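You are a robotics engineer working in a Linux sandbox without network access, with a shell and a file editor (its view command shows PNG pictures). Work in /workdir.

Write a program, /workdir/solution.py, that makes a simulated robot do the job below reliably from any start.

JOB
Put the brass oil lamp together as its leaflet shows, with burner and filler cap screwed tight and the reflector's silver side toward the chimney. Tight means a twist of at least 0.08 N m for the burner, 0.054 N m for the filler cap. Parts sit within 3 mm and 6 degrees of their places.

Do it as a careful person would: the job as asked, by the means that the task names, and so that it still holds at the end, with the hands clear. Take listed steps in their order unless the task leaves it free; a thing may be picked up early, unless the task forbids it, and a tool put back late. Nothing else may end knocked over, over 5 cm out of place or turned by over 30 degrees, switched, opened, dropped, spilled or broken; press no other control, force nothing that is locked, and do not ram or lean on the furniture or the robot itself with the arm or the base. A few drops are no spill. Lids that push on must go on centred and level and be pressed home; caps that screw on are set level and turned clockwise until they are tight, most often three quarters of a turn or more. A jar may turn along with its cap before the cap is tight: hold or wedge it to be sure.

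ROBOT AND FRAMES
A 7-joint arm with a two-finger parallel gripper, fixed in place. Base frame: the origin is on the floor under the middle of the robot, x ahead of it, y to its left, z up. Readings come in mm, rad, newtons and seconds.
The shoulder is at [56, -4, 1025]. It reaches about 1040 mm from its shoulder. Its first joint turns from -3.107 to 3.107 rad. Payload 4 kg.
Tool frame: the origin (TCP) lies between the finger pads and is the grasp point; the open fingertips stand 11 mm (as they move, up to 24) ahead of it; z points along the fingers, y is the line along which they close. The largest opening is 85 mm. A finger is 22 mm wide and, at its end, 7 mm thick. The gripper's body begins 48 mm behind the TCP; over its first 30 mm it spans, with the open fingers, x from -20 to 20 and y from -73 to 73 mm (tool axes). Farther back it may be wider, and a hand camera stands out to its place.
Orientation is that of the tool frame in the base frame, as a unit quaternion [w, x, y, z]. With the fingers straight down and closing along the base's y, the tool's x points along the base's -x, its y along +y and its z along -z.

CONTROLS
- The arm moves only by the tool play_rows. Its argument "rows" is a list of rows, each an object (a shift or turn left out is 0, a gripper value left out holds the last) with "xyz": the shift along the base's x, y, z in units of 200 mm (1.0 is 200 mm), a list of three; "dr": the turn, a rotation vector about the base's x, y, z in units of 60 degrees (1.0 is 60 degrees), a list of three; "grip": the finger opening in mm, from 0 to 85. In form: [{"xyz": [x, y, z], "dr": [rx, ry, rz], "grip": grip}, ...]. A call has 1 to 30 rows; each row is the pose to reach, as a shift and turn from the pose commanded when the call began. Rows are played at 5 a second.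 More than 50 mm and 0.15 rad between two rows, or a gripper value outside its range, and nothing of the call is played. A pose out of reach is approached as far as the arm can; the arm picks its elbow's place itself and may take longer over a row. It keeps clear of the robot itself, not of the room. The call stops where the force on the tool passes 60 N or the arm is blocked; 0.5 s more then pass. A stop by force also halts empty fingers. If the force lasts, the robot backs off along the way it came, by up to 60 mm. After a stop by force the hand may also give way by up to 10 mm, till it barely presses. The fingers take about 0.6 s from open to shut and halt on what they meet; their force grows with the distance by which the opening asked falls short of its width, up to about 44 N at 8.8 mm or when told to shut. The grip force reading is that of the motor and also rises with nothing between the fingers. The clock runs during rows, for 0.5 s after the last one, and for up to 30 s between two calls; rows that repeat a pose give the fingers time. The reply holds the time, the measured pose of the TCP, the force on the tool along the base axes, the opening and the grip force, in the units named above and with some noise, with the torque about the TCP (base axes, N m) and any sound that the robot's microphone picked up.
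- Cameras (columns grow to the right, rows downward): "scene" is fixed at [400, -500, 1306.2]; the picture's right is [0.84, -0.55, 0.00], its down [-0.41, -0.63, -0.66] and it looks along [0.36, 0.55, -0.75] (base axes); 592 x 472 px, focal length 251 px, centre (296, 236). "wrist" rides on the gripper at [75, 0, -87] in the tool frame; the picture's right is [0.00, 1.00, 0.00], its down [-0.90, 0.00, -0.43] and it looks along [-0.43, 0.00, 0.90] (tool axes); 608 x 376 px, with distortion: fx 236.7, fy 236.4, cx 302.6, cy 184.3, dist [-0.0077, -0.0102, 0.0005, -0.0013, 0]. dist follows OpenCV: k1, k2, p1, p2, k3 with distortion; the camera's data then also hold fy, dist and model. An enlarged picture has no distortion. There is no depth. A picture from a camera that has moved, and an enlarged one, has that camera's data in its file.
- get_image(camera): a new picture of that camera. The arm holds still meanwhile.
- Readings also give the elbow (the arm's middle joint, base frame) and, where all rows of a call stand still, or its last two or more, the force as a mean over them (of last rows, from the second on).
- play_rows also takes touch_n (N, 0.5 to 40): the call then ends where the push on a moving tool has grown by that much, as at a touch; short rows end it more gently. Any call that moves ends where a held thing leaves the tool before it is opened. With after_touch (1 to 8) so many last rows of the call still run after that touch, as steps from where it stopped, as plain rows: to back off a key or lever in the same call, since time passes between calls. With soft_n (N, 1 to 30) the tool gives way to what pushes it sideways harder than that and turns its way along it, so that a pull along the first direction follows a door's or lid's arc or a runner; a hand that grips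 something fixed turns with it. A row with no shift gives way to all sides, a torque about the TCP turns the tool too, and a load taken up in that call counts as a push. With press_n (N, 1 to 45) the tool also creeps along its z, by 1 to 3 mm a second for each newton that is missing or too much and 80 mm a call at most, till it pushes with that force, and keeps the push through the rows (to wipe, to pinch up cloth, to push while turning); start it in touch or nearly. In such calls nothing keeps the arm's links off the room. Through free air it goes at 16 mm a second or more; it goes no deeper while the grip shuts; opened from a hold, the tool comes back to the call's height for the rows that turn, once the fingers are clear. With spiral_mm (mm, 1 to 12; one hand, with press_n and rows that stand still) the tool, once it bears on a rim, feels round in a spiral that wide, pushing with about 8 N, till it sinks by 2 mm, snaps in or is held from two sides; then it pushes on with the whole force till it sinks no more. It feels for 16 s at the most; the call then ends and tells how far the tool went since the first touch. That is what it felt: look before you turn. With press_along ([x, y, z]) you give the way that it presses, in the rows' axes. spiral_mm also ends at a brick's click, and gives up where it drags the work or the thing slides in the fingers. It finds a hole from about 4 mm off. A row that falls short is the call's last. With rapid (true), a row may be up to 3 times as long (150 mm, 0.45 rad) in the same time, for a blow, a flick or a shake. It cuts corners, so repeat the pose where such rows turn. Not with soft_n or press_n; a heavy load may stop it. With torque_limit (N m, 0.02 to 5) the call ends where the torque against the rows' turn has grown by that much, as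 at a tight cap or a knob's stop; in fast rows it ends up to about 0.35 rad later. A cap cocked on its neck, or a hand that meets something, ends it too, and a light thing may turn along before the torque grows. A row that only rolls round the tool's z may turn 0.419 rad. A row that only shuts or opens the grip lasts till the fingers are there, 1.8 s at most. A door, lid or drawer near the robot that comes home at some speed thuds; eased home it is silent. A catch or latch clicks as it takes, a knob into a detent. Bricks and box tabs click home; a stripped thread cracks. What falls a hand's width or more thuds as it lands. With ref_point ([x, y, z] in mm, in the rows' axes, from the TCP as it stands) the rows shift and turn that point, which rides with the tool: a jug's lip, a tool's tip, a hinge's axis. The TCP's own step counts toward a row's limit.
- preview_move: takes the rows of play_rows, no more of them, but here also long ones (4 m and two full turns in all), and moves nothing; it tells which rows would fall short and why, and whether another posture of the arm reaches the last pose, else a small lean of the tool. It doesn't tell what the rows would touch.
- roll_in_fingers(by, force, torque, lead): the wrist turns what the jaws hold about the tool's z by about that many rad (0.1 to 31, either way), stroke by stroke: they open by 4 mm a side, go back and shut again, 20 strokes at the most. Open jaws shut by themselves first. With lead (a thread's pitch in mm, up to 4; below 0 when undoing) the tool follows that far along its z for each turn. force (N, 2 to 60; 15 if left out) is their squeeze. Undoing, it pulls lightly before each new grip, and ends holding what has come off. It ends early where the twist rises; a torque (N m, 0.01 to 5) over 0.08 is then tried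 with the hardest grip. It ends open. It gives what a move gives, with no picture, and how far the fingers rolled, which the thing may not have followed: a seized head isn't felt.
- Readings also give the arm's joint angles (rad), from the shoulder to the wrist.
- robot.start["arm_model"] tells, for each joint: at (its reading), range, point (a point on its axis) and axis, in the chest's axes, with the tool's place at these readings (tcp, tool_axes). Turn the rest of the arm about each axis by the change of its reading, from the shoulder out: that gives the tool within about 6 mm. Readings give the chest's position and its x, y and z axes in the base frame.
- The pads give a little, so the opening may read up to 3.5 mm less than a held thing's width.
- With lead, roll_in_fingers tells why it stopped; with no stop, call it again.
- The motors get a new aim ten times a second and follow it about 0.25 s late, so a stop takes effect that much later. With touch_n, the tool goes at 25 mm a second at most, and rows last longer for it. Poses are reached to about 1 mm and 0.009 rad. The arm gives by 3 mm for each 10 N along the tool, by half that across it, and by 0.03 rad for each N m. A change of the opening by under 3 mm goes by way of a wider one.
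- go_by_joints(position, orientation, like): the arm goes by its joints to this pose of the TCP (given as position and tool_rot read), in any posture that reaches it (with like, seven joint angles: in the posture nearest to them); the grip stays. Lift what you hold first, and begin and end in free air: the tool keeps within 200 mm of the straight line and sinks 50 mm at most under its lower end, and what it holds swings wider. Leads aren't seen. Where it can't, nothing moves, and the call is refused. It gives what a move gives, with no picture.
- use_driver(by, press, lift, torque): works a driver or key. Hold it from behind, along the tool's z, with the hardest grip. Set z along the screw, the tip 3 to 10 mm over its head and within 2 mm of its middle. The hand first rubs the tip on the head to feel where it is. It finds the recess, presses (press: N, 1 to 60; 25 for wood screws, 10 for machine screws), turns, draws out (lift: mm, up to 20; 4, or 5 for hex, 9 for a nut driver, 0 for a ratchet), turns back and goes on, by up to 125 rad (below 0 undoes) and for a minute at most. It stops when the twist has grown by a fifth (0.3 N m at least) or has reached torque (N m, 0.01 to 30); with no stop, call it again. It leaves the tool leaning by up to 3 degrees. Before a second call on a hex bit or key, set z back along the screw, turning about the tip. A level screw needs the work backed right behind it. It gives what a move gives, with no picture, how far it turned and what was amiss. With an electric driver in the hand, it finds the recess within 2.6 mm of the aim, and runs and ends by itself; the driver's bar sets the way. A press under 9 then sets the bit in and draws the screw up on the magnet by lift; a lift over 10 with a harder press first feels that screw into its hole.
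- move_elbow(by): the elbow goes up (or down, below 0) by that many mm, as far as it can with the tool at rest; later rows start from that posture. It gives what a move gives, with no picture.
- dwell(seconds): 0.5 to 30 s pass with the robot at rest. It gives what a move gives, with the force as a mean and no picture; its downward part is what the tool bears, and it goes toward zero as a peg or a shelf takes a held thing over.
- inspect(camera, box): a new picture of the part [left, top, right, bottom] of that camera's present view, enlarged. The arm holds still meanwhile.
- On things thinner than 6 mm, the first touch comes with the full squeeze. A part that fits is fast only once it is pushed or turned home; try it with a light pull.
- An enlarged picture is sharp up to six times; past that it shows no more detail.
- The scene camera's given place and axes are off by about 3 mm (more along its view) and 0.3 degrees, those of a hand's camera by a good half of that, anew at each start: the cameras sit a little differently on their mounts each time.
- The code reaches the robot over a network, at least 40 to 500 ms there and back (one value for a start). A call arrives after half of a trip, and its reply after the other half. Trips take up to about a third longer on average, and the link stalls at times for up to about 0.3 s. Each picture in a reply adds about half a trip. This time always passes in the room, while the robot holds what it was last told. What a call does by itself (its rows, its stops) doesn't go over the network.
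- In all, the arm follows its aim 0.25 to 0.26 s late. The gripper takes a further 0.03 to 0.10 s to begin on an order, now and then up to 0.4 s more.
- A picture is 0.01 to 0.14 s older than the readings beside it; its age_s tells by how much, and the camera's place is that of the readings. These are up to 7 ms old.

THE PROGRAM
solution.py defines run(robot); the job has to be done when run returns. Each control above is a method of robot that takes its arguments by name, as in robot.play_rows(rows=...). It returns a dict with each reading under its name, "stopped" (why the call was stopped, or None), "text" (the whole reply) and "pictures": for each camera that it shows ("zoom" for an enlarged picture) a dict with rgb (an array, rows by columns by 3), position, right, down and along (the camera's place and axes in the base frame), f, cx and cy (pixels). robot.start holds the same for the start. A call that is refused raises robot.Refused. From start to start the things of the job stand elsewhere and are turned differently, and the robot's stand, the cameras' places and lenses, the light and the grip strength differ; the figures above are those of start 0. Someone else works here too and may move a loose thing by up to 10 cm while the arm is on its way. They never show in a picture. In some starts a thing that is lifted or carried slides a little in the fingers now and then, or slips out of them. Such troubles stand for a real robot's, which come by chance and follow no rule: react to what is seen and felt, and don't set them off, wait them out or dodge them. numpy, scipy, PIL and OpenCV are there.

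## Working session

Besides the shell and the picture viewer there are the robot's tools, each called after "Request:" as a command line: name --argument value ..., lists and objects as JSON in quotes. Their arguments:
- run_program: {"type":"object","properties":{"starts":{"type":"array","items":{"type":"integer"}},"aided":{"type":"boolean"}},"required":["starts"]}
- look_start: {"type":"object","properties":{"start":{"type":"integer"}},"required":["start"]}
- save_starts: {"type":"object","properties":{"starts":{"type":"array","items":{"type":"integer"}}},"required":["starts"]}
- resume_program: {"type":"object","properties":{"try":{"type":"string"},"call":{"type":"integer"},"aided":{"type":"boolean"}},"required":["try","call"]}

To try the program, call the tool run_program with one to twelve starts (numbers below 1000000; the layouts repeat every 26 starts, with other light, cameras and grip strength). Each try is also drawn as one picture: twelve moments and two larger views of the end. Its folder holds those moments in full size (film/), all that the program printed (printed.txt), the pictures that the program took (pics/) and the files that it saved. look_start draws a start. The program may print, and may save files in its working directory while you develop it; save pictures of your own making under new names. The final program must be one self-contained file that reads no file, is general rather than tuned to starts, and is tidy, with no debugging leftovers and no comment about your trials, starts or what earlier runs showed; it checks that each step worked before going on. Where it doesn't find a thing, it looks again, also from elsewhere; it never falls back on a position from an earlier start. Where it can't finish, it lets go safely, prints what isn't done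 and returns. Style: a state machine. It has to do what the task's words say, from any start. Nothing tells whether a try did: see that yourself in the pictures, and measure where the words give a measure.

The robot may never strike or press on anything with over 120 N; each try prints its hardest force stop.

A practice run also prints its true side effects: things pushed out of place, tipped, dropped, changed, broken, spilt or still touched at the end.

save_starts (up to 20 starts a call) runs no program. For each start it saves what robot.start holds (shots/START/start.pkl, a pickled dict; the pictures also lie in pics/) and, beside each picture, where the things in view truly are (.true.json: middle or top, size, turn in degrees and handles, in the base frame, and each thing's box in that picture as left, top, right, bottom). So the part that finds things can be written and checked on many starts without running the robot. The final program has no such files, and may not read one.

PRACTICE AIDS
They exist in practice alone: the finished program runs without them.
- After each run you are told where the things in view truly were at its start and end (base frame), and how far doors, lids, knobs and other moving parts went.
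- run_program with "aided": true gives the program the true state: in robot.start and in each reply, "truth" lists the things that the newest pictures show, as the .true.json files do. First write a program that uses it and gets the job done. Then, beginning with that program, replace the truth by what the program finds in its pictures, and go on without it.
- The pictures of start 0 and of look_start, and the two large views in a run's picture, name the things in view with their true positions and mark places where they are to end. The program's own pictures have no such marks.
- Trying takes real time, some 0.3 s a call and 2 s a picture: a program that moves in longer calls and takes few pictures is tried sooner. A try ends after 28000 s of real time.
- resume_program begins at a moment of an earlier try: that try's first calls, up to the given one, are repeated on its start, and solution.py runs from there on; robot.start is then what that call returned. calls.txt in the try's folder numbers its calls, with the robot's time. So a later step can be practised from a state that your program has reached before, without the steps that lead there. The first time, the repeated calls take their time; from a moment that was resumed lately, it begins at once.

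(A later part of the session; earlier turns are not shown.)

```bash
cd /workdir && ls runs/042_start81 && cat runs/042_start81/log.txt | cut -c1-220 | head -150
```

```text
calls.txt
film
film.png
log.txt
pics
printed.txt
snap024.bin
snap037.bin
snap042.bin
snap053.bin
snap060.bin
snap066.bin
snap069.bin
snap079.bin
snap082.bin
snap092.bin
snap096.bin
snap099.bin
snap105.bin
snap110.bin
snap117.bin
snap119.bin
snap121.bin
snap144.bin
snap146.bin
snap167.bin
snap169.bin
snap191.bin
snap193.bin
snap216.bin
snap218.bin
snap239.bin
snap241.bin
snap263.bin
snap265.bin
snap286.bin
snap288.bin
solution.py
v004.json
v006.json
v009.json
v012.json
v015.json
v018.json
v021.json
v024.json
v028.json
v031.json
v034.json
v037.json
v042.json
v050.json
v058.json
v059.json
v060.json
v076.json
v089.json
v103.json
v105.json
v110.json
v113.json
v126.json
v128.json
v131.json
v134.json
v137.json
v139.json
v142.json
v144.json
v151.json
v153.json
v155.json
v157.json
v160.json
v162.json
v165.json
v167.json
v175.json
v177.json
v179.json
v181.json
v184.json
v186.json
v188.json
v191.json
v198.json
v200.json
v202.json
v205.json
v208.json
v211.json
v213.json
v216.json
v224.json
v226.json
v228.json
v230.json
v233.json
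v235.json
v237.json
v239.json
v247.json
v249.json
v252.json
v254.json
v257.json
v259.json
v261.json
v263.json
v270.json
v272.json
v274.json
v276.json
v279.json
v282.json
v284.json
v286.json
## STATE SURVEY cap @0
1 play_rows {'n': 2, 'g': 85.0, 'd': [0.0, 0.0, 0.0]} t1.1 p[300.4, -309.6, 1058.6] F[-0.5, 1.1, 0.1] Tz-0.01 gap85.1 gf0.0 q[-0.9, 0.2, 0.0, 1.6, 0.0, 1.3, -2.2] 
2 go_by_joints {'position': [600.0728199522392, -350.0, 1116.553024730162], 'orientation': [np.float64(1.4491318391935026e-17), np.float64(0.9914448613738104), np.float64(-1.1007249127435008e-16), np.float64(0.1305261922
3 play_rows {'n': 2, 'g': 85.0, 'd': [-0.3, 0.3, 0.4]} t11.3 p[599.5, -349.7, 1116.7] F[-0.5, -0.3, 0.3] Tz0.01 gap85.1 gf0.1 q[-0.7, 0.7, -0.0, 0.6, -0.1, 1.6, 0.6] 
4 inspect {} tNone pNone FNone TzNone gapNone gfNone q[] 
5 play_rows {'n': 9, 'g': 85.0, 'd': [0.6, 169.7, -0.1]} t14.2 p[600.0, -180.7, 1117.6] F[0.6, -0.4, 0.2] Tz0.02 gap85.1 gf0.1 q[-0.4, 0.4, -0.1, 1.1, -0.1, 1.3, 0.4] 
6 inspect {} tNone pNone FNone TzNone gapNone gfNone q[] 
7 play_rows {'n': 2, 'g': 85.0, 'd': [0.0, 0.0, -1.0]} t15.6 p[600.2, -180.1, 1115.9] F[0.5, -0.2, 0.3] Tz-0.03 gap85.1 gf0.2 q[-0.4, 0.4, -0.1, 1.1, -0.1, 1.3, 0.4] 
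8 play_rows {'n': 9, 'g': 85.0, 'd': [-0.1, 170.1, 0.7]} t18.1 p[599.5, -8.7, 1114.3] F[-0.6, 0.1, 0.1] Tz-0.01 gap85.1 gf0.0 q[-0.1, 0.4, -0.1, 1.2, 0.0, 1.3, 0.0] 
9 inspect {} tNone pNone FNone TzNone gapNone gfNone q[] 
10 play_rows {'n': 2, 'g': 85.0, 'd': [0.0, 0.0, 2.3]} t19.6 p[599.3, -9.2, 1117.3] F[-0.7, -0.4, 0.6] Tz0.01 gap85.1 gf0.0 q[-0.1, 0.4, -0.1, 1.2, 0.0, 1.3, -0.0] 
11 play_rows {'n': 9, 'g': 85.0, 'd': [0.8, 169.2, -0.7]} t22.1 p[600.8, 159.0, 1117.7] F[0.5, -0.4, 0.3] Tz0.0 gap85.1 gf0.1 q[0.3, 0.4, -0.1, 1.1, 0.1, 1.4, -0.4] 
12 inspect {} tNone pNone FNone TzNone gapNone gfNone q[] 
13 play_rows {'n': 2, 'g': 85.0, 'd': [0.0, 0.0, 15.3]} t23.6 p[601.7, 159.4, 1133.4] F[0.3, 0.3, -0.7] Tz-0.05 gap85.1 gf0.0 q[0.3, 0.4, -0.1, 1.1, 0.1, 1.4, -0.4] 
14 play_rows {'n': 9, 'g': 85.0, 'd': [-116.7, 0.6, -0.4]} t26.1 p[483.2, 160.1, 1131.8] F[0.1, -0.4, -0.6] Tz-0.04 gap85.1 gf0.0 q[0.3, 0.3, -0.1, 1.2, 0.0, 1.6, -0.4] 
15 inspect {} tNone pNone FNone TzNone gapNone gfNone q[] 
16 play_rows {'n': 2, 'g': 85.0, 'd': [0.0, 0.0, 1.2]} t27.5 p[483.4, 160.0, 1133.0] F[0.4, 0.5, 0.4] Tz-0.01 gap85.1 gf0.0 q[0.3, 0.3, -0.1, 1.2, 0.0, 1.6, -0.4] 
17 play_rows {'n': 10, 'g': 85.0, 'd': [1.6, -170.0, 0.0]} t30.4 p[485.3, -11.1, 1134.3] F[-0.3, 0.2, 0.5] Tz-0.05 gap85.1 gf0.1 q[-0.1, 0.3, -0.0, 1.3, 0.0, 1.6, 0.0] 
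18 inspect {} tNone pNone FNone TzNone gapNone gfNone q[] 
19 play_rows {'n': 2, 'g': 85.0, 'd': [0.0, 0.0, -1.3]} t31.9 p[485.3, -11.1, 1133.1] F[-1.0, 0.3, 0.2] Tz0.0 gap85.1 gf0.0 q[-0.1, 0.3, -0.0, 1.3, 0.0, 1.6, 0.0] 
20 play_rows {'n': 10, 'g': 85.0, 'd': [-0.3, -168.9, -0.1]} t34.6 p[485.0, -179.1, 1134.9] F[-0.8, -0.6, 0.7] Tz-0.01 gap85.1 gf0.1 q[-0.4, 0.4, 0.1, 1.1, -0.0, 1.6, 0.4] 
21 inspect {} tNone pNone FNone TzNone gapNone gfNone q[] 
22 play_rows {'n': 2, 'g': 85.0, 'd': [0.0, 0.0, -1.9]} t36.0 p[484.7, -178.9, 1132.4] F[-0.4, -0.5, -0.3] Tz-0.01 gap85.1 gf0.0 q[-0.4, 0.4, 0.1, 1.1, -0.0, 1.6, 0.4] 
23 play_rows {'n': 9, 'g': 85.0, 'd': [0.3, -171.1, 0.6]} t38.5 p[485.9, -349.9, 1133.0] F[-0.1, 0.0, -0.6] Tz0.03 gap85.1 gf0.1 q[-0.7, 0.6, 0.1, 0.7, -0.1, 1.8, 0.7] 
24 inspect {} tNone pNone FNone TzNone gapNone gfNone q[] 
## find base True 0.77 [707.2 -48.9 740. ] yaw -89 tilt 0 
## find block True 0.83 [573.9  91.7 740. ] yaw 79 tilt 0 
## find reflector True 0.69 [630.6  81.3 745. ] yaw -101 tilt 0 
## find burner True 0.89 [730.8  68.1 740. ] yaw -0 tilt 0 
## find cap True 0.86 [ 665.3 -332.8  740. ] yaw -0 tilt 0 
## find wick True 0.79 [578.1  91.1 744. ] yaw -101 tilt 0 
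## find chimney True 0.72 [ 665.1 -218.7  740. ] yaw -0 tilt 0 
## find dome True 0.54 [587.4 -11.  740. ] yaw -0 tilt 0 
## cpu 40
## STATE GAUGE cap @24
25 play_rows {'n': 8, 'g': 85.0, 'd': [0.0, 0.0, -133.0]} t71.2 p[485.5, -349.5, 998.7] F[0.8, 0.3, -0.6] Tz-0.01 gap85.1 gf0.0 q[-0.6, 0.6, 0.1, 1.2, -0.1, 1.4, 0.7] 
26 play_rows {'n': 18, 'g': 85.0, 'd': [150.1, 307.2, 1.3]} t75.5 p[636.4, -42.9, 1000.0] F[0.0, 0.5, 0.5] Tz0.0 gap85.1 gf0.1 q[-0.1, 0.4, 0.0, 1.6, -0.0, 0.7, 0.0] 
27 play_rows {'n': 2, 'g': 85.0, 'd': [-0.8, 0.6, -26.0]} t76.6 p[635.2, -41.4, 975.1] F[0.0, -0.1, -0.3] Tz-0.03 gap85.1 gf0.1 q[-0.0, 0.4, 0.0, 1.7, -0.0, 0.6, 0.0] 
28 inspect {} tNone pNone FNone TzNone gapNone gfNone q[] 
## check base True 0.81 [707.6 -49.8 740. ] d [ 0.4 -0.9  0. ] yaw -89.5 tilt 0.0 
29 play_rows {'n': 20, 'g': 85.0, 'd': [73.8, -26.6, 0.0]} t81.9 p[709.8, -68.6, 974.4] F[-0.2, 0.0, 0.2] Tz-0.02 gap85.1 gf0.1 q[-0.3, 1.0, -0.4, 0.6, 0.1, 1.6, 1.6] 
30 play_rows {'n': 6, 'g': 85.0, 'd': [-0.8, 0.6, -50.4]} t83.8 p[708.8, -68.6, 924.1] F[0.3, -0.6, 0.0] Tz0.0 gap85.1 gf0.1 q[-0.3, 1.0, -0.4, 0.7, 0.1, 1.5, 1.6] 
31 inspect {} tNone pNone FNone TzNone gapNone gfNone q[] 
## check base True 0.71 [706.6 -50.5 740. ] d [-1.  -0.7  0. ] yaw -89.3 tilt 0.0 
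32 play_rows {'n': 17, 'g': 85.0, 'd': [-10.0, 20.0, 0.0]} t88.4 p[698.3, -47.8, 923.4] F[0.2, 0.1, 0.1] Tz-0.01 gap85.1 gf0.1 q[-0.1, 0.8, 0.0, 1.1, -0.0, 1.1, 0.0] 
33 play_rows {'n': 6, 'g': 85.0, 'd': [0.5, -0.8, -49.4]} t90.3 p[698.0, -49.6, 874.1] F[0.0, 0.5, -0.8] Tz-0.01 gap85.1 gf0.0 q[-0.1, 0.8, 0.0, 1.2, -0.0, 0.9, 0.0] 
34 inspect {} tNone pNone FNone TzNone gapNone gfNone q[] 
## check base True 0.75 [708.5 -49.5 740. ] d [2. 1. 0.] yaw -89.4 tilt 0.0 
35 play_rows {'n': 6, 'g': 85.0, 'd': [0.0, 0.0, 49.9]} t92.8 p[698.5, -49.2, 924.1] F[1.0, -0.7, -0.4] Tz0.0 gap85.1 gf0.1 q[-0.1, 0.8, 0.0, 1.1, -0.0, 1.1, 0.0] 
36 play_rows {'n': 17, 'g': 85.0, 'd': [14.3, 20.1, -0.1]} t96.9 p[713.0, -29.5, 923.9] F[-0.7, -0.5, 0.5] Tz0.01 gap85.1 gf0.1 q[0.2, 1.0, 0.5, 0.7, -0.2, 1.5, -1.5] 
37 inspect {} tNone pNone FNone TzNone gapNone gfNone q[] 
## check base True 0.72 [709.3 -51.6 740. ] d [ 0.7 -2.1  0. ] yaw -89.2 tilt 0.0 
## find base True 0.79 [707.5 -50.9 740. ] yaw -89 tilt 0 
## find block True 0.86 [573.8  91.3 740. ] yaw 79 tilt 0 
## find reflector True 0.73 [632.1  80.1 745. ] yaw -101 tilt 1 
## find burner True 0.88 [730.8  67.4 740. ] yaw -0 tilt 0 
## find cap True 0.88 [ 665.3 -334.4  740. ] yaw -0 tilt 0 
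## find wick True 0.79 [578.1  90.4 744. ] yaw -101 tilt 0 
## find chimney True 0.78 [ 665.4 -221.2  740. ] yaw -0 tilt 0 
## find dome True 0.58 [587.1 -11.8 740. ] yaw -0 tilt 0 
## table 740.0 mount [ 76.67   0.89 -88.68]
## cpu 42
## STATE NEXT cap @37
## STATE LOCATE cap @37
38 play_rows {'n': 2, 'g': 42.0, 'd': [0.0, 0.0, 0.0]} t128.8 p[713.0, -29.5, 924.0] F[0.2, -0.6, -0.1] Tz0.03 gap42.4 gf0.0 q[0.2, 1.0, 0.5, 0.7, -0.2, 1.5, -1.5] 
39 play_rows {'n': 2, 'g': 42.0, 'd': [0.0, 0.0, 31.0]} t130.1 p[713.5, -28.6, 955.7] F[-0.1, 0.1, -0.5] Tz0.0 gap42.4 gf0.1 q[0.2, 1.0, 0.5, 0.7, -0.2, 1.6, -1.5] 
40 play_rows {'n': 17, 'g': 42.0, 'd': [-57.0, -300.9, -0.7]} t134.2 p[655.0, -330.7, 954.1] F[-0.4, 0.5, -0.3] Tz0.04 gap42.4 gf0.0 q[-0.5, 1.1, 0.3, 0.4, -0.3, 1.7, -0.7] 
41 play_rows {'n': 8, 'g': 42.0, 'd': [10.3, -3.7, -130.0]} t136.5 p[666.9, -333.7, 824.1] F[-1.0, 0.3, -0.2] Tz0.0 gap42.4 gf0.0 q[-0.4, 1.1, 0.3, 0.7, -0.3, 1.4, -0.7] 
42 inspect {} tNone pNone FNone TzNone gapNone gfNone q[] 
## check cap True 0.72 [ 666.2 -335.3  740. ] d [ 0.9 -0.9  0. ] yaw -0.0 tilt 0.0 
## grasp [285.   0.]
## STATE PICK cap @42
43 play_rows {'touch_n': 5, 'n': 11, 'g': 42.0, 'd': [-0.7, -1.6, -40.0]} t140.3 p[665.9, -335.5, 784.1] F[0.8, 0.6, 0.2] Tz0.02 gap42.4 gf0.1 q[-0.4, 1.2, 0.3, 0.7, -0.3, 1.3, -0.7] 
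44 play_rows {'touch_n': 5, 'n': 6, 'g': 42.0, 'd': [0.3, 0.2, -16.3]} t142.2 p[665.4, -335.3, 768.1] F[-0.3, -0.7, 0.2] Tz0.02 gap42.4 gf0.2 q[-0.4, 1.2, 0.3, 0.7, -0.3, 1.3, -0.7] 
45 play_rows {'n': 2, 'g': 42.0, 'd': [0.8, -0.0, -0.3]} t143.3 p[666.8, -335.3, 767.1] F[0.0, 0.1, 0.3] Tz0.01 gap42.4 gf0.1 q[-0.4, 1.2, 0.3, 0.7, -0.3, 1.3, -0.7] 
46 play_rows {'n': 2, 'g': 42.0, 'd': [-0.6, -0.0, 0.7]} t144.5 p[666.9, -335.5, 768.6] F[0.7, -0.2, -0.2] Tz0.0 gap42.4 gf0.2 q[-0.4, 1.2, 0.3, 0.7, -0.3, 1.3, -0.7] 
47 play_rows {'n': 2, 'g': 42.0, 'd': [-0.7, 0.2, -0.8]} t145.6 p[665.6, -334.1, 767.1] F[-0.3, 0.1, 0.4] Tz0.03 gap42.4 gf0.2 q[-0.4, 1.2, 0.3, 0.7, -0.3, 1.3, -0.7] 
48 play_rows {'n': 2, 'g': 42.0, 'd': [0.6, -1.2, 0.7]} t146.7 p[665.4, -335.9, 768.3] F[-0.1, -0.6, -0.2] Tz0.01 gap42.4 gf0.1 q[-0.4, 1.2, 0.3, 0.7, -0.3, 1.3, -0.7] 
49 play_rows {'n': 2, 'g': 42.0, 'd': [0.8, 0.6, -0.5]} t147.8 p[666.9, -335.4, 768.0] F[-0.3, 0.4, -0.4] Tz-0.03 gap42.4 gf0.1 q[-0.4, 1.2, 0.3, 0.7, -0.3, 1.3, -0.7] 
50 inspect {} tNone pNone FNone TzNone gapNone gfNone q[] 
## check cap True 0.69 [ 666.3 -335.   740. ] d [0.1 0.3 0. ] yaw -0.0 tilt 0.0 
51 dwell {'seconds': 1.5} t150.5 p[666.8, -335.5, 767.9] F[-0.4, 0.1, -0.1] Tz-0.02 gap42.4 gf0.0 q[-0.4, 1.2, 0.3, 0.7, -0.3, 1.3, -0.7] 
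## load None 0.06
52 play_rows {'n': 2, 'g': 0.0, 'd': [0.0, 0.0, 0.0]} t152.3 p[666.8, -335.5, 767.9] F[-0.4, 0.0, -0.1] Tz-0.01 gap24.6 gf26.7 q[-0.4, 1.2, 0.3, 0.7, -0.3, 1.3, -0.7] 
53 play_rows {'n': 5, 'g': 0.0, 'd': [0.0, 0.0, 28.0]} t154.0 p[667.4, -334.8, 795.7] F[-0.6, -0.3, 0.0] Tz0.02 gap24.6 gf27.0 q[-0.4, 1.2, 0.3, 0.7, -0.3, 1.3, -0.7] 
## STATE CARRY cap @53
54 play_rows {'n': 13, 'g': 0.0, 'd': [-26.3, 14.5, 198.7]} t158.0 p[640.5, -320.7, 994.5] F[-0.3, 0.1, -0.8] Tz-0.01 gap24.6 gf26.6 q[-0.4, 1.0, 0.3, 0.4, -0.3, 1.7, -0.7] 
55 play_rows {'n': 23, 'g': 0.0, 'd': [49.6, 198.7, -0.1]} t163.3 p[690.5, -122.4, 994.5] F[0.1, 0.1, -0.7] Tz0.0 gap24.6 gf26.8 q[-0.2, 0.9, -0.1, 0.6, 0.0, 1.6, 1.4] 
56 play_rows {'n': 12, 'g': 0.0, 'd': [22.7, 94.0, -0.1]} t166.4 p[712.7, -28.0, 994.1] F[0.6, 0.3, -0.1] Tz-0.01 gap24.6 gf26.9 q[-0.1, 1.0, -0.3, 0.5, 0.2, 1.7, 2.4] 
57 play_rows {'n': 10, 'g': 0.0, 'd': [0.5, -0.4, -124.7]} t169.1 p[712.6, -27.8, 868.3] F[0.0, 0.5, -0.4] Tz-0.02 gap24.6 gf26.7 q[-0.1, 1.0, -0.2, 0.8, 0.2, 1.3, 2.3] 
58 inspect {} tNone pNone FNone TzNone gapNone gfNone q[] 
## check base True 0.82 [707.9 -51.4 740. ] d [-0.  -0.5  0. ] yaw -88.7 tilt 0.0 
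59 inspect {} tNone pNone FNone TzNone gapNone gfNone q[] 
60 inspect {} tNone pNone FNone TzNone gapNone gfNone q[] 
## held cap 0.63 [0.61, 0.57] d [-0.2 -0.  -0. ] tilt 0.0 
## STATE INSERT cap @60
61 play_rows {'touch_n': 5, 'n': 11, 'g': 0.0, 'd': [-18.2, 17.0, -28.9]} t174.2 p[694.2, -11.4, 841.0] F[0.2, 0.1, 0.1] Tz-0.02 gap24.6 gf27.1 q[-0.1, 1.0, -0.2, 1.0, 0.2, 1.2, 2.3] 
62 play_rows {'n': 2, 'g': 0.0, 'd': [0.2, 0.6, -1.6]} t175.3 p[695.0, -11.0, 838.6] F[-0.4, 0.2, 0.0] Tz0.02 gap24.6 gf26.8 q[-0.1, 1.0, -0.2, 1.0, 0.2, 1.2, 2.3] 
63 play_rows {'n': 2, 'g': 0.0, 'd': [-0.6, 0.2, 0.8]} t176.4 p[694.9, -11.0, 839.5] F[0.7, -0.5, -0.7] Tz0.02 gap24.6 gf27.1 q[-0.1, 1.0, -0.2, 1.0, 0.2, 1.2, 2.3] 
64 play_rows {'n': 2, 'g': 0.0, 'd': [-0.5, 0.2, -0.1]} t177.5 p[693.5, -10.8, 840.5] F[-1.1, -0.1, 0.4] Tz0.0 gap24.6 gf26.6 q[-0.1, 1.0, -0.2, 1.0, 0.2, 1.2, 2.3] 
65 play_rows {'n': 2, 'g': 0.0, 'd': [0.9, -0.0, -1.1]} t178.6 p[694.8, -10.9, 838.8] F[-0.9, 0.5, -0.4] Tz0.01 gap24.6 gf26.7 q[-0.1, 1.0, -0.2, 1.0, 0.2, 1.2, 2.3] 
66 play_rows {'touch_n': 3, 'n': 13, 'g': 0.0, 'd': [-0.0, -0.0, -20.4]} t181.0 p[695.3, -10.9, 826.5] F[1.1, 0.3, 0.5] Tz0.0 gap23.8 gf26.9 q[-0.1, 1.0, -0.2, 1.0, 0.2, 1.2, 2.3] ["stopped in row 8: the force on the too
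## short 3.1
## STATE SCREW cap @66
67 play_rows {'press_n': 8, 'torque_limit': 0.2, 'n': 28, 'g': 0.0, 'd': [0.0, 0.0, 0.0]} t187.4 p[695.6, -10.9, 825.8] F[-3.3, -0.5, 7.6] Tz0.0 gap23.8 gf27.0 q[0.1, 1.0, 0.2, 1.0, -0.2, 1.2, 0.3] 
68 play_rows {'press_n': 8, 'torque_limit': 0.2, 'n': 28, 'g': 0.0, 'd': [0.0, 0.0, 0.0]} t193.7 p[695.6, -11.4, 824.9] F[-3.0, 0.4, 8.1] Tz0.0 gap23.8 gf27.2 q[0.3, 1.0, 0.7, 1.0, -0.6, 1.3, -1.7] 
69 play_rows {'press_n': 8, 'torque_limit': 0.2, 'n': 5, 'g': 0.0, 'd': [0.0, 0.0, 0.0]} t195.4 p[695.5, -11.3, 824.8] F[-2.5, 0.9, 7.2] Tz0.02 gap23.6 gf26.6 q[0.3, 1.1, 0.8, 1.0, -0.7, 1.3, -2.0] 
## turned 4.8 False Tz 0.02
## STATE REGRIP cap @69
70 play_rows {'n': 2, 'g': 0.0, 'd': [0.0, 0.0, 2.9]} t196.5 p[695.5, -11.3, 824.8] F[-1.3, 0.4, 4.3] Tz0.02 gap23.6 gf26.5 q[0.3, 1.1, 0.8, 1.0, -0.7, 1.3, -2.0] 
71 play_rows {'n': 2, 'g': 32.0, 'd': [0.0, 0.0, 0.0]} t198.2 p[695.5, -11.3, 824.9] F[0.8, 0.1, -0.7] Tz0.01 gap32.0 gf0.1 q[0.3, 1.1, 0.8, 1.0, -0.7, 1.3, -2.0] 
72 play_rows {'n': 3, 'g': 32.0, 'd': [-0.0, 0.0, 17.9]} t199.6 p[696.3, -11.8, 840.4] F[0.0, 0.1, 0.2] Tz0.0 gap32.0 gf0.1 q[0.3, 1.0, 0.8, 1.0, -0.7, 1.3, -2.0] 
73 play_rows {'n': 2, 'g': 32.0, 'd': [0.0, 0.0, 1.2]} t200.8 p[695.5, -12.0, 841.4] F[-0.1, 0.2, 0.3] Tz0.0 gap32.0 gf0.0 q[0.3, 1.0, 0.8, 1.0, -0.7, 1.3, -2.0] 
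74 play_rows {'n': 23, 'g': 32.0, 'd': [0.1, 0.4, 0.2]} t206.1 p[695.7, -10.5, 842.4] F[0.8, -0.3, 0.1] Tz0.03 gap32.0 gf0.1 q[0.1, 1.0, 0.2, 1.0, -0.2, 1.2, 0.3] 
75 play_rows {'n': 19, 'g': 32.0, 'd': [-0.7, -0.9, -0.8]} t210.6 p[693.9, -12.0, 841.2] F[-1.2, 0.6, 0.0] Tz0.02 gap32.0 gf0.0 q[-0.1, 1.0, -0.3, 1.0, 0.2, 1.2, 2.3] 
76 inspect {} tNone pNone FNone TzNone gapNone gfNone q[] 
## check base True 0.73 [707.8 -50.8 740. ] d [-0.1  0.3  0. ] yaw -88.8 tilt 0.0 
77 play_rows {'touch_n': 5, 'n': 5, 'g': 32.0, 'd': [1.1, 0.9, -15.9]} t212.9 p[694.8, -10.3, 825.4] F[-0.2, -1.0, 0.4] Tz-0.01 gap32.0 gf0.0 q[-0.1, 1.0, -0.3, 1.0, 0.3, 1.2, 2.3] 
78 play_rows {'n': 2, 'g': 32.0, 'd': [0.2, -0.8, -0.1]} t214.0 p[695.3, -10.8, 825.3] F[0.5, -0.4, -1.2] Tz0.0 gap32.0 gf0.1 q[-0.1, 1.0, -0.3, 1.0, 0.2, 1.2, 2.3] 
79 play_rows {'n': 2, 'g': 0.0, 'd': [0.0, 0.0, 0.0]} t215.4 p[695.4, -10.7, 825.6] F[-0.1, 0.8, 0.5] Tz-0.01 gap24.6 gf26.4 q[-0.1, 1.0, -0.3, 1.0, 0.2, 1.2, 2.3] 
## STATE SCREW cap @79
80 play_rows {'press_n': 8, 'torque_limit': 0.2, 'n': 28, 'g': 0.0, 'd': [0.0, 0.0, 0.0]} t221.7 p[695.7, -10.7, 825.0] F[-2.7, 0.2, 8.0] Tz0.0 gap24.6 gf26.8 q[0.1, 1.0, 0.2, 1.0, -0.2, 1.2, 0.3] 
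81 play_rows {'press_n': 8, 'torque_limit': 0.2, 'n': 28, 'g': 0.0, 'd': [0.0, 0.0, 0.0]} t228.0 p[695.8, -11.2, 823.8] F[-2.0, -0.7, 7.9] Tz0.01 gap24.6 gf26.3 q[0.2, 1.0, 0.6, 1.0, -0.6, 1.2, -1.7] 
82 play_rows {'press_n': 8, 'torque_limit': 0.2, 'n': 5, 'g': 0.0, 'd': [0.0, 0.0, 0.0]} t229.7 p[695.7, -11.2, 823.6] F[-1.7, 0.2, 6.9] Tz-0.02 gap24.6 gf26.8 q[0.3, 1.0, 0.7, 1.0, -0.6, 1.3, -2.1] 
## turned 9.6 False Tz -0.02
## STATE REGRIP cap @82
83 play_rows {'n': 2, 'g': 0.0, 'd': [0.0, 0.0, 2.8]} t230.8 p[695.8, -11.2, 823.6] F[-1.1, -0.3, 4.4] Tz0.0 gap24.6 gf27.0 q[0.3, 1.0, 0.7, 1.0, -0.6, 1.3, -2.1] 
84 play_rows {'n': 2, 'g': 32.0, 'd': [0.0, 0.0, 0.0]} t232.6 p[695.7, -11.2, 823.6] F[0.2, -0.1, 0.4] Tz0.01 gap31.6 gf0.1 q[0.3, 1.0, 0.7, 1.0, -0.6, 1.3, -2.1] 
85 play_rows {'n': 3, 'g': 32.0, 'd': [-0.0, 0.0, 18.1]} t233.9 p[696.1, -10.3, 839.1] F[-0.4, -0.1, 0.2] Tz0.0 gap31.6 gf0.0 q[0.3, 1.0, 0.7, 1.0, -0.6, 1.3, -2.1] 
86 play_rows {'n': 2, 'g': 32.0, 'd': [0.0, 0.0, 2.5]} t235.1 p[695.5, -11.2, 841.1] F[-0.2, -0.6, 0.5] Tz-0.02 gap31.6 gf0.2 q[0.3, 1.0, 0.7, 1.0, -0.6, 1.3, -2.1] 
87 play_rows {'n': 23, 'g': 32.0, 'd': [0.0, 0.5, 0.5]} t240.4 p[695.3, -9.5, 842.0] F[-0.2, 0.7, 0.1] Tz0.0 gap31.6 gf0.1 q[0.1, 1.0, 0.2, 1.0, -0.1, 1.2, 0.3] 
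88 play_rows {'n': 19, 'g': 32.0, 'd': [-0.3, -1.6, -0.4]} t244.9 p[695.2, -12.0, 840.9] F[-0.1, -0.2, 0.6] Tz0.01 gap31.6 gf0.0 q[-0.2, 1.0, -0.3, 1.0, 0.3, 1.2, 2.2] 
89 inspect {} tNone pNone FNone TzNone gapNone gfNone q[] 
## check base True 0.72 [707.9 -51.  740. ] d [ 0.1 -0.1  0. ] yaw -89.1 tilt 0.0 
90 play_rows {'touch_n': 5, 'n': 5, 'g': 32.0, 'd': [0.1, 0.8, -15.6]} t247.2 p[694.7, -10.7, 825.6] F[0.4, -0.7, -0.5] Tz0.0 gap31.6 gf0.1 q[-0.1, 1.0, -0.3, 1.0, 0.3, 1.2, 2.2] 
91 play_rows {'n': 2, 'g': 32.0, 'd': [0.6, -0.5, -0.3]} t248.3 p[695.5, -11.7, 824.9] F[-0.2, -0.1, -0.5] Tz-0.02 gap31.6 gf0.0 q[-0.2, 1.0, -0.3, 1.0, 0.3, 1.2, 2.2] 
92 play_rows {'n': 2, 'g': 0.0, 'd': [0.0, 0.0, 0.0]} t249.6 p[695.9, -11.2, 825.2] F[-0.7, 0.5, 0.5] Tz-0.02 gap24.7 gf27.2 q[-0.2, 1.0, -0.3, 1.0, 0.3, 1.2, 2.2] 
## STATE SCREW cap @92
93 play_rows {'press_n': 8, 'torque_limit': 0.2, 'n': 28, 'g': 0.0, 'd': [0.0, 0.0, 0.0]} t255.9 p[695.5, -11.0, 824.3] F[-3.0, 0.8, 6.8] Tz0.01 gap24.7 gf26.6 q[0.0, 1.0, 0.1, 1.0, -0.1, 1.2, 0.3] 
94 play_rows {'press_n': 8, 'torque_limit': 0.2, 'n': 28, 'g': 0.0, 'd': [0.0, 0.0, 0.0]} t259.6 p[696.3, -11.4, 822.9] F[0.8, 0.4, -0.2] Tz-0.07 gap23.8 gf27.2 q[0.1, 1.0, 0.4, 1.0, -0.3, 1.2, -0.6] ['stopped in row 13:
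95 play_rows {'press_n': 8, 'n': 2, 'g': 0.0, 'd': [0.0, 0.0, 0.0]} t260.7 p[696.3, -11.4, 822.9] F[-3.4, 0.0, 8.8] Tz0.09 gap23.8 gf26.7 q[0.1, 1.0, 0.4, 1.0, -0.3, 1.2, -0.6] 
96 play_rows {'press_n': 8, 'n': 2, 'g': 0.0, 'd': [0.0, 0.0, 0.0]} t261.8 p[696.4, -11.5, 822.8] F[-3.1, 0.5, 7.3] Tz0.29 gap23.8 gf26.9 q[0.1, 1.0, 0.4, 1.0, -0.3, 1.2, -0.6] 
## turned 12.7 True Tz 0.29
## STATE RELEASE cap @96
97 play_rows {'n': 2, 'g': 0.0, 'd': [0.0, 0.0, 2.9]} t262.9 p[696.4, -11.5, 822.8] F[-1.0, 0.2, 4.4] Tz0.27 gap23.8 gf26.5 q[0.1, 1.0, 0.4, 1.0, -0.3, 1.2, -0.6] 
98 play_rows {'n': 2, 'g': 32.0, 'd': [0.0, 0.0, 0.0]} t264.3 p[696.4, -11.2, 820.7] F[0.3, 0.8, -0.5] Tz-0.01 gap32.2 gf0.1 q[0.1, 1.0, 0.4, 1.0, -0.3, 1.2, -0.6] 
99 play_rows {'n': 4, 'g': 32.0, 'd': [-0.1, 0.1, 21.0]} t265.8 p[696.4, -10.9, 841.9] F[0.7, -0.2, 0.4] Tz0.01 gap32.2 gf0.1 q[0.1, 1.0, 0.4, 1.0, -0.3, 1.2, -0.6] 
## STATE VERIFY cap @99
100 play_rows {'n': 2, 'g': 85.0, 'd': [0.0, 0.0, 0.0]} t267.3 p[696.3, -10.8, 841.5] F[-0.3, -0.1, -0.3] Tz0.01 gap85.1 gf0.1 q[0.1, 1.0, 0.4, 1.0, -0.3, 1.2, -0.6] 
101 play_rows {'n': 2, 'g': 85.0, 'd': [0.0, 0.0, 19.0]} t268.4 p[696.0, -10.9, 860.0] F[-0.5, -0.7, 0.1] Tz0.0 gap85.1 gf0.0 q[0.1, 0.9, 0.4, 1.0, -0.3, 1.3, -0.6] 
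```

```bash
cd /workdir && cat runs/042_start81/log.txt | cut -c1-260 | sed -n 150,200p
```

```text
101 play_rows {'n': 2, 'g': 85.0, 'd': [0.0, 0.0, 19.0]} t268.4 p[696.0, -10.9, 860.0] F[-0.5, -0.7, 0.1] Tz0.0 gap85.1 gf0.0 q[0.1, 0.9, 0.4, 1.0, -0.3, 1.3, -0.6] 
102 play_rows {'n': 7, 'g': 85.0, 'd': [-0.7, -0.3, 0.5]} t270.7 p[695.5, -11.3, 860.8] F[0.5, 0.5, 0.8] Tz0.0 gap85.1 gf0.2 q[0.2, 1.0, 0.4, 1.0, -0.4, 1.3, -0.9] 
103 inspect {} tNone pNone FNone TzNone gapNone gfNone q[] 
104 play_rows {'n': 22, 'g': 85.0, 'd': [-0.2, 0.1, 0.0]} t276.2 p[695.0, -11.1, 860.6] F[-0.6, -0.3, 0.1] Tz0.0 gap85.1 gf0.1 q[-0.1, 0.9, -0.1, 1.0, 0.1, 1.2, 1.1] 
105 inspect {} tNone pNone FNone TzNone gapNone gfNone q[] 
## check base True 0.80 [708.2 -51.1 740. ] d [ 0.3 -0.1  0. ] yaw -88.8 tilt 0.0 
## off_seat cap 0.64 [-0.3  0.2  0.2] tilt 0.0
## STATE NEXT cap @105
## STATE LOCATE burner @105
106 play_rows {'n': 2, 'g': 72.0, 'd': [0.0, 0.0, 0.0]} t278.7 p[695.0, -11.0, 860.7] F[-0.3, 0.5, 0.7] Tz0.0 gap72.4 gf0.1 q[-0.1, 0.9, -0.1, 1.0, 0.1, 1.2, 1.1] 
107 play_rows {'n': 7, 'g': 72.0, 'd': [0.0, 0.0, 94.3]} t280.8 p[696.2, -11.2, 956.5] F[0.1, 0.5, 0.3] Tz0.0 gap72.4 gf0.1 q[-0.0, 0.9, -0.1, 0.8, 0.1, 1.5, 1.1] 
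108 play_rows {'n': 13, 'g': 72.0, 'd': [34.6, 78.6, -1.5]} t284.1 p[730.2, 67.7, 953.4] F[-0.5, 0.2, 0.2] Tz0.01 gap72.4 gf0.0 q[0.1, 1.0, 0.1, 0.5, -0.1, 1.6, 0.2] 
109 play_rows {'n': 7, 'g': 72.0, 'd': [0.6, -0.3, -104.8]} t286.3 p[730.5, 67.2, 848.5] F[0.0, -0.3, -1.1] Tz0.0 gap72.4 gf0.1 q[0.1, 1.1, 0.1, 0.8, -0.1, 1.3, 0.2] 
110 inspect {} tNone pNone FNone TzNone gapNone gfNone q[] 
## check burner True 0.83 [731.2  66.8 740. ] d [ 0.4 -0.5  0. ] yaw -0.0 tilt 0.0 
## grasp [15.  0.]
## STATE PICK burner @110
111 play_rows {'touch_n': 5, 'n': 11, 'g': 72.0, 'd': [0.7, -0.4, -39.9]} t290.9 p[731.4, 66.6, 808.4] F[0.4, 0.1, 0.2] Tz0.0 gap72.4 gf0.1 q[0.1, 1.1, 0.1, 0.8, -0.1, 1.3, 0.2] 
112 play_rows {'touch_n': 5, 'n': 8, 'g': 72.0, 'd': [-0.2, 0.2, -26.3]} t293.2 p[731.2, 66.6, 782.9] F[-0.2, 0.0, 0.4] Tz-0.02 gap72.4 gf0.1 q[0.1, 1.1, 0.1, 0.8, -0.1, 1.2, 0.2] 
113 inspect {} tNone pNone FNone TzNone gapNone gfNone q[] 
## check burner True 0.80 [731.   66.8 740. ] d [-0.2 -0.   0. ] yaw -0.0 tilt 0.0 
114 dwell {'seconds': 1.5} t295.9 p[731.2, 66.7, 783.1] F[0.5, 0.1, 0.0] Tz-0.01 gap72.4 gf0.0 q[0.1, 1.1, 0.1, 0.8, -0.1, 1.2, 0.2] 
## load None 0.06
115 play_rows {'n': 2, 'g': 0.0, 'd': [0.0, 0.0, 0.0]} t297.9 p[731.2, 66.7, 783.2] F[0.5, -0.9, -0.3] Tz0.0 gap53.9 gf27.1 q[0.1, 1.1, 0.1, 0.8, -0.1, 1.2, 0.2] 
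116 play_rows {'n': 5, 'g': 0.0, 'd': [0.0, 0.0, 28.0]} t299.6 p[732.0, 67.1, 810.7] F[-0.4, 0.3, -0.3] Tz-0.01 gap53.9 gf26.9 q[0.1, 1.1, 0.1, 0.8, -0.1, 1.3, 0.2] 
117 dwell {'seconds': 1.5} t301.8 p[731.8, 67.2, 810.4] F[0.0, 0.0, -0.3] Tz0.03 gap53.9 gf26.5 q[0.1, 1.1, 0.1, 0.8, -0.1, 1.3, 0.2] 
## load burner 0.95
## STATE CARRY burner @117
118 play_rows {'n': 8, 'g': 0.0, 'd': [0.0, 0.0, 89.3]} t304.4 p[731.4, 66.1, 900.6] F[1.0, -0.8, -1.4] Tz0.05 gap53.9 gf26.9 q[0.1, 1.0, 0.1, 0.6, -0.1, 1.5, 0.2] 
119 play_rows {'n': 23, 'g': 0.0, 'd': [0.1, -134.1, -0.9]} t308.0 p[731.8, -10.8, 898.3] F[0.0, 0.3, -1.3] Tz-0.01 gap0.0 gf21.5 q[-0.0, 1.0, -0.1, 0.6, 0.1, 1.5, 1.4] ['heard: thud', 'stopped in row 15: the held thing left the tool; the commanded pose is now
## RECOVER burner the burner slipped out of the fingers
## STATE RECOVER burner @119
120 play_rows {'n': 2, 'g': 64.0, 'd': [0.0, 0.0, 0.0]} t309.5 p[731.8, -10.3, 898.3] F[0.2, 0.5, -0.1] Tz0.04 gap64.3 gf0.1 q[-0.0, 1.0, -0.1, 0.6, 0.1, 1.5, 1.4] 
121 play_rows {'n': 5, 'g': 64.0, 'd': [0.0, 0.0, 25.0]} t311.2 p[732.5, -10.6, 923.6] F[0.4, -0.1, 1.4] Tz0.0 gap64.3 gf0.0 q[-0.0, 1.0, -0.1, 0.6, 0.1, 1.5, 1.4] 
## STATE SURVEY burner @121
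122 play_rows {'n': 2, 'g': 85.0, 'd': [0.0, 0.0, 0.0]} t312.5 p[732.5, -10.6, 923.6] F[0.3, -0.4, -0.5] Tz-0.03 gap85.0 gf0.0 q[-0.0, 1.0, -0.1, 0.6, 0.1, 1.5, 1.4] 
123 play_rows {'n': 10, 'g': 85.0, 'd': [-80.0, 1.3, 193.0]} t315.3 p[652.4, -9.6, 1116.5] F[0.5, -1.5, 0.4] Tz0.0 gap85.0 gf0.0 q[-0.0, 0.8, -0.1, 0.5, 0.1, 1.9, 1.4] 
124 play_rows {'n': 22, 'g': 85.0, 'd': [-52.3, 169.6, 0.1]} t320.4 p[599.7, 160.5, 1115.7] F[-1.0, -0.1, -0.8] Tz0.0 gap85.0 gf0.1 q[0.4, 0.4, 0.1, 1.1, 0.0, 1.3, -0.3] 
125 go_by_joints {'position': [600.0728199522392, 160.0, 1116.553024730162], 'orientation': [np.float64(-3.622829597983757e-18), np.float64(0.9914448613738104), np.float64(2.751812281858752e-17), np.float64(0.1305261922200516)], 'like': [0.33469917563702334, 0
126 inspect {} tNone pNone FNone TzNone gapNone gfNone q[] 
127 play_rows {'n': 9, 'g': 85.0, 'd': [-0.2, -169.6, -0.0]} t324.4 p[599.9, -9.2, 1117.9] F[0.9, -0.5, 0.2] Tz-0.01 gap85.0 gf0.0 q[-0.0, 0.4, 0.0, 1.2, -0.0, 1.3, 0.0] 
128 inspect {} tNone pNone FNone TzNone gapNone gfNone q[] 
129 play_rows {'n': 2, 'g': 85.0, 'd': [0.0, 0.0, -1.3]} t325.9 p[599.8, -9.1, 1116.3] F[0.6, -0.1, 0.0] Tz-0.01 gap85.0 gf0.1 q[-0.0, 0.4, 0.0, 1.2, -0.0, 1.3, 0.0] 
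130 play_rows {'n': 9, 'g': 85.0, 'd': [0.3, -170.9, 0.3]} t328.5 p[600.1, -181.5, 1114.8] F[-0.2, 0.6, 0.7] Tz-0.01 gap85.0 gf0.1 q[-0.3, 0.4, 0.1, 1.1, -0.1, 1.4, 0.4] 
131 inspect {} tNone pNone FNone TzNone gapNone gfNone q[] 
132 play_rows {'n': 2, 'g': 85.0, 'd': [0.0, 0.0, 1.8]} t330.0 p[600.0, -181.1, 1117.2] F[0.1, 0.7, 0.4] Tz0.04 gap85.0 gf0.0 q[-0.3, 0.4, 0.1, 1.1, -0.1, 1.4, 0.4] 
133 play_rows {'n': 9, 'g': 85.0, 'd': [0.1, -168.9, -0.6]} t332.5 p[599.7, -350.3, 1115.9] F[-0.8, -0.4, -0.2] Tz0.0 gap85.0 gf0.0 q[-0.6, 0.7, 0.1, 0.7, -0.2, 1.6, 0.7] 
134 inspect {} tNone pNone FNone TzNone gapNone gfNone q[] 
135 play_rows {'n': 2, 'g': 85.0, 'd': [0.0, 0.0, 17.1]} t333.9 p[600.5, -349.2, 1134.1] F[0.2, 0.3, 1.2] Tz-0.01 gap85.0 gf0.0 q[-0.6, 0.7, 0.1, 0.5, -0.2, 1.7, 0.6] 
136 play_rows {'n': 9, 'g': 85.0, 'd': [-115.5, -0.8, -1.1]} t336.5 p[483.9, -350.5, 1132.0] F[-0.6, -0.4, -0.4] Tz0.03 gap85.0 gf0.1 q[-0.6, 0.6, 0.1, 0.7, -0.1, 1.8, 0.7] 
137 inspect {} tNone pNone FNone TzNone gapNone gfNone q[] 
```

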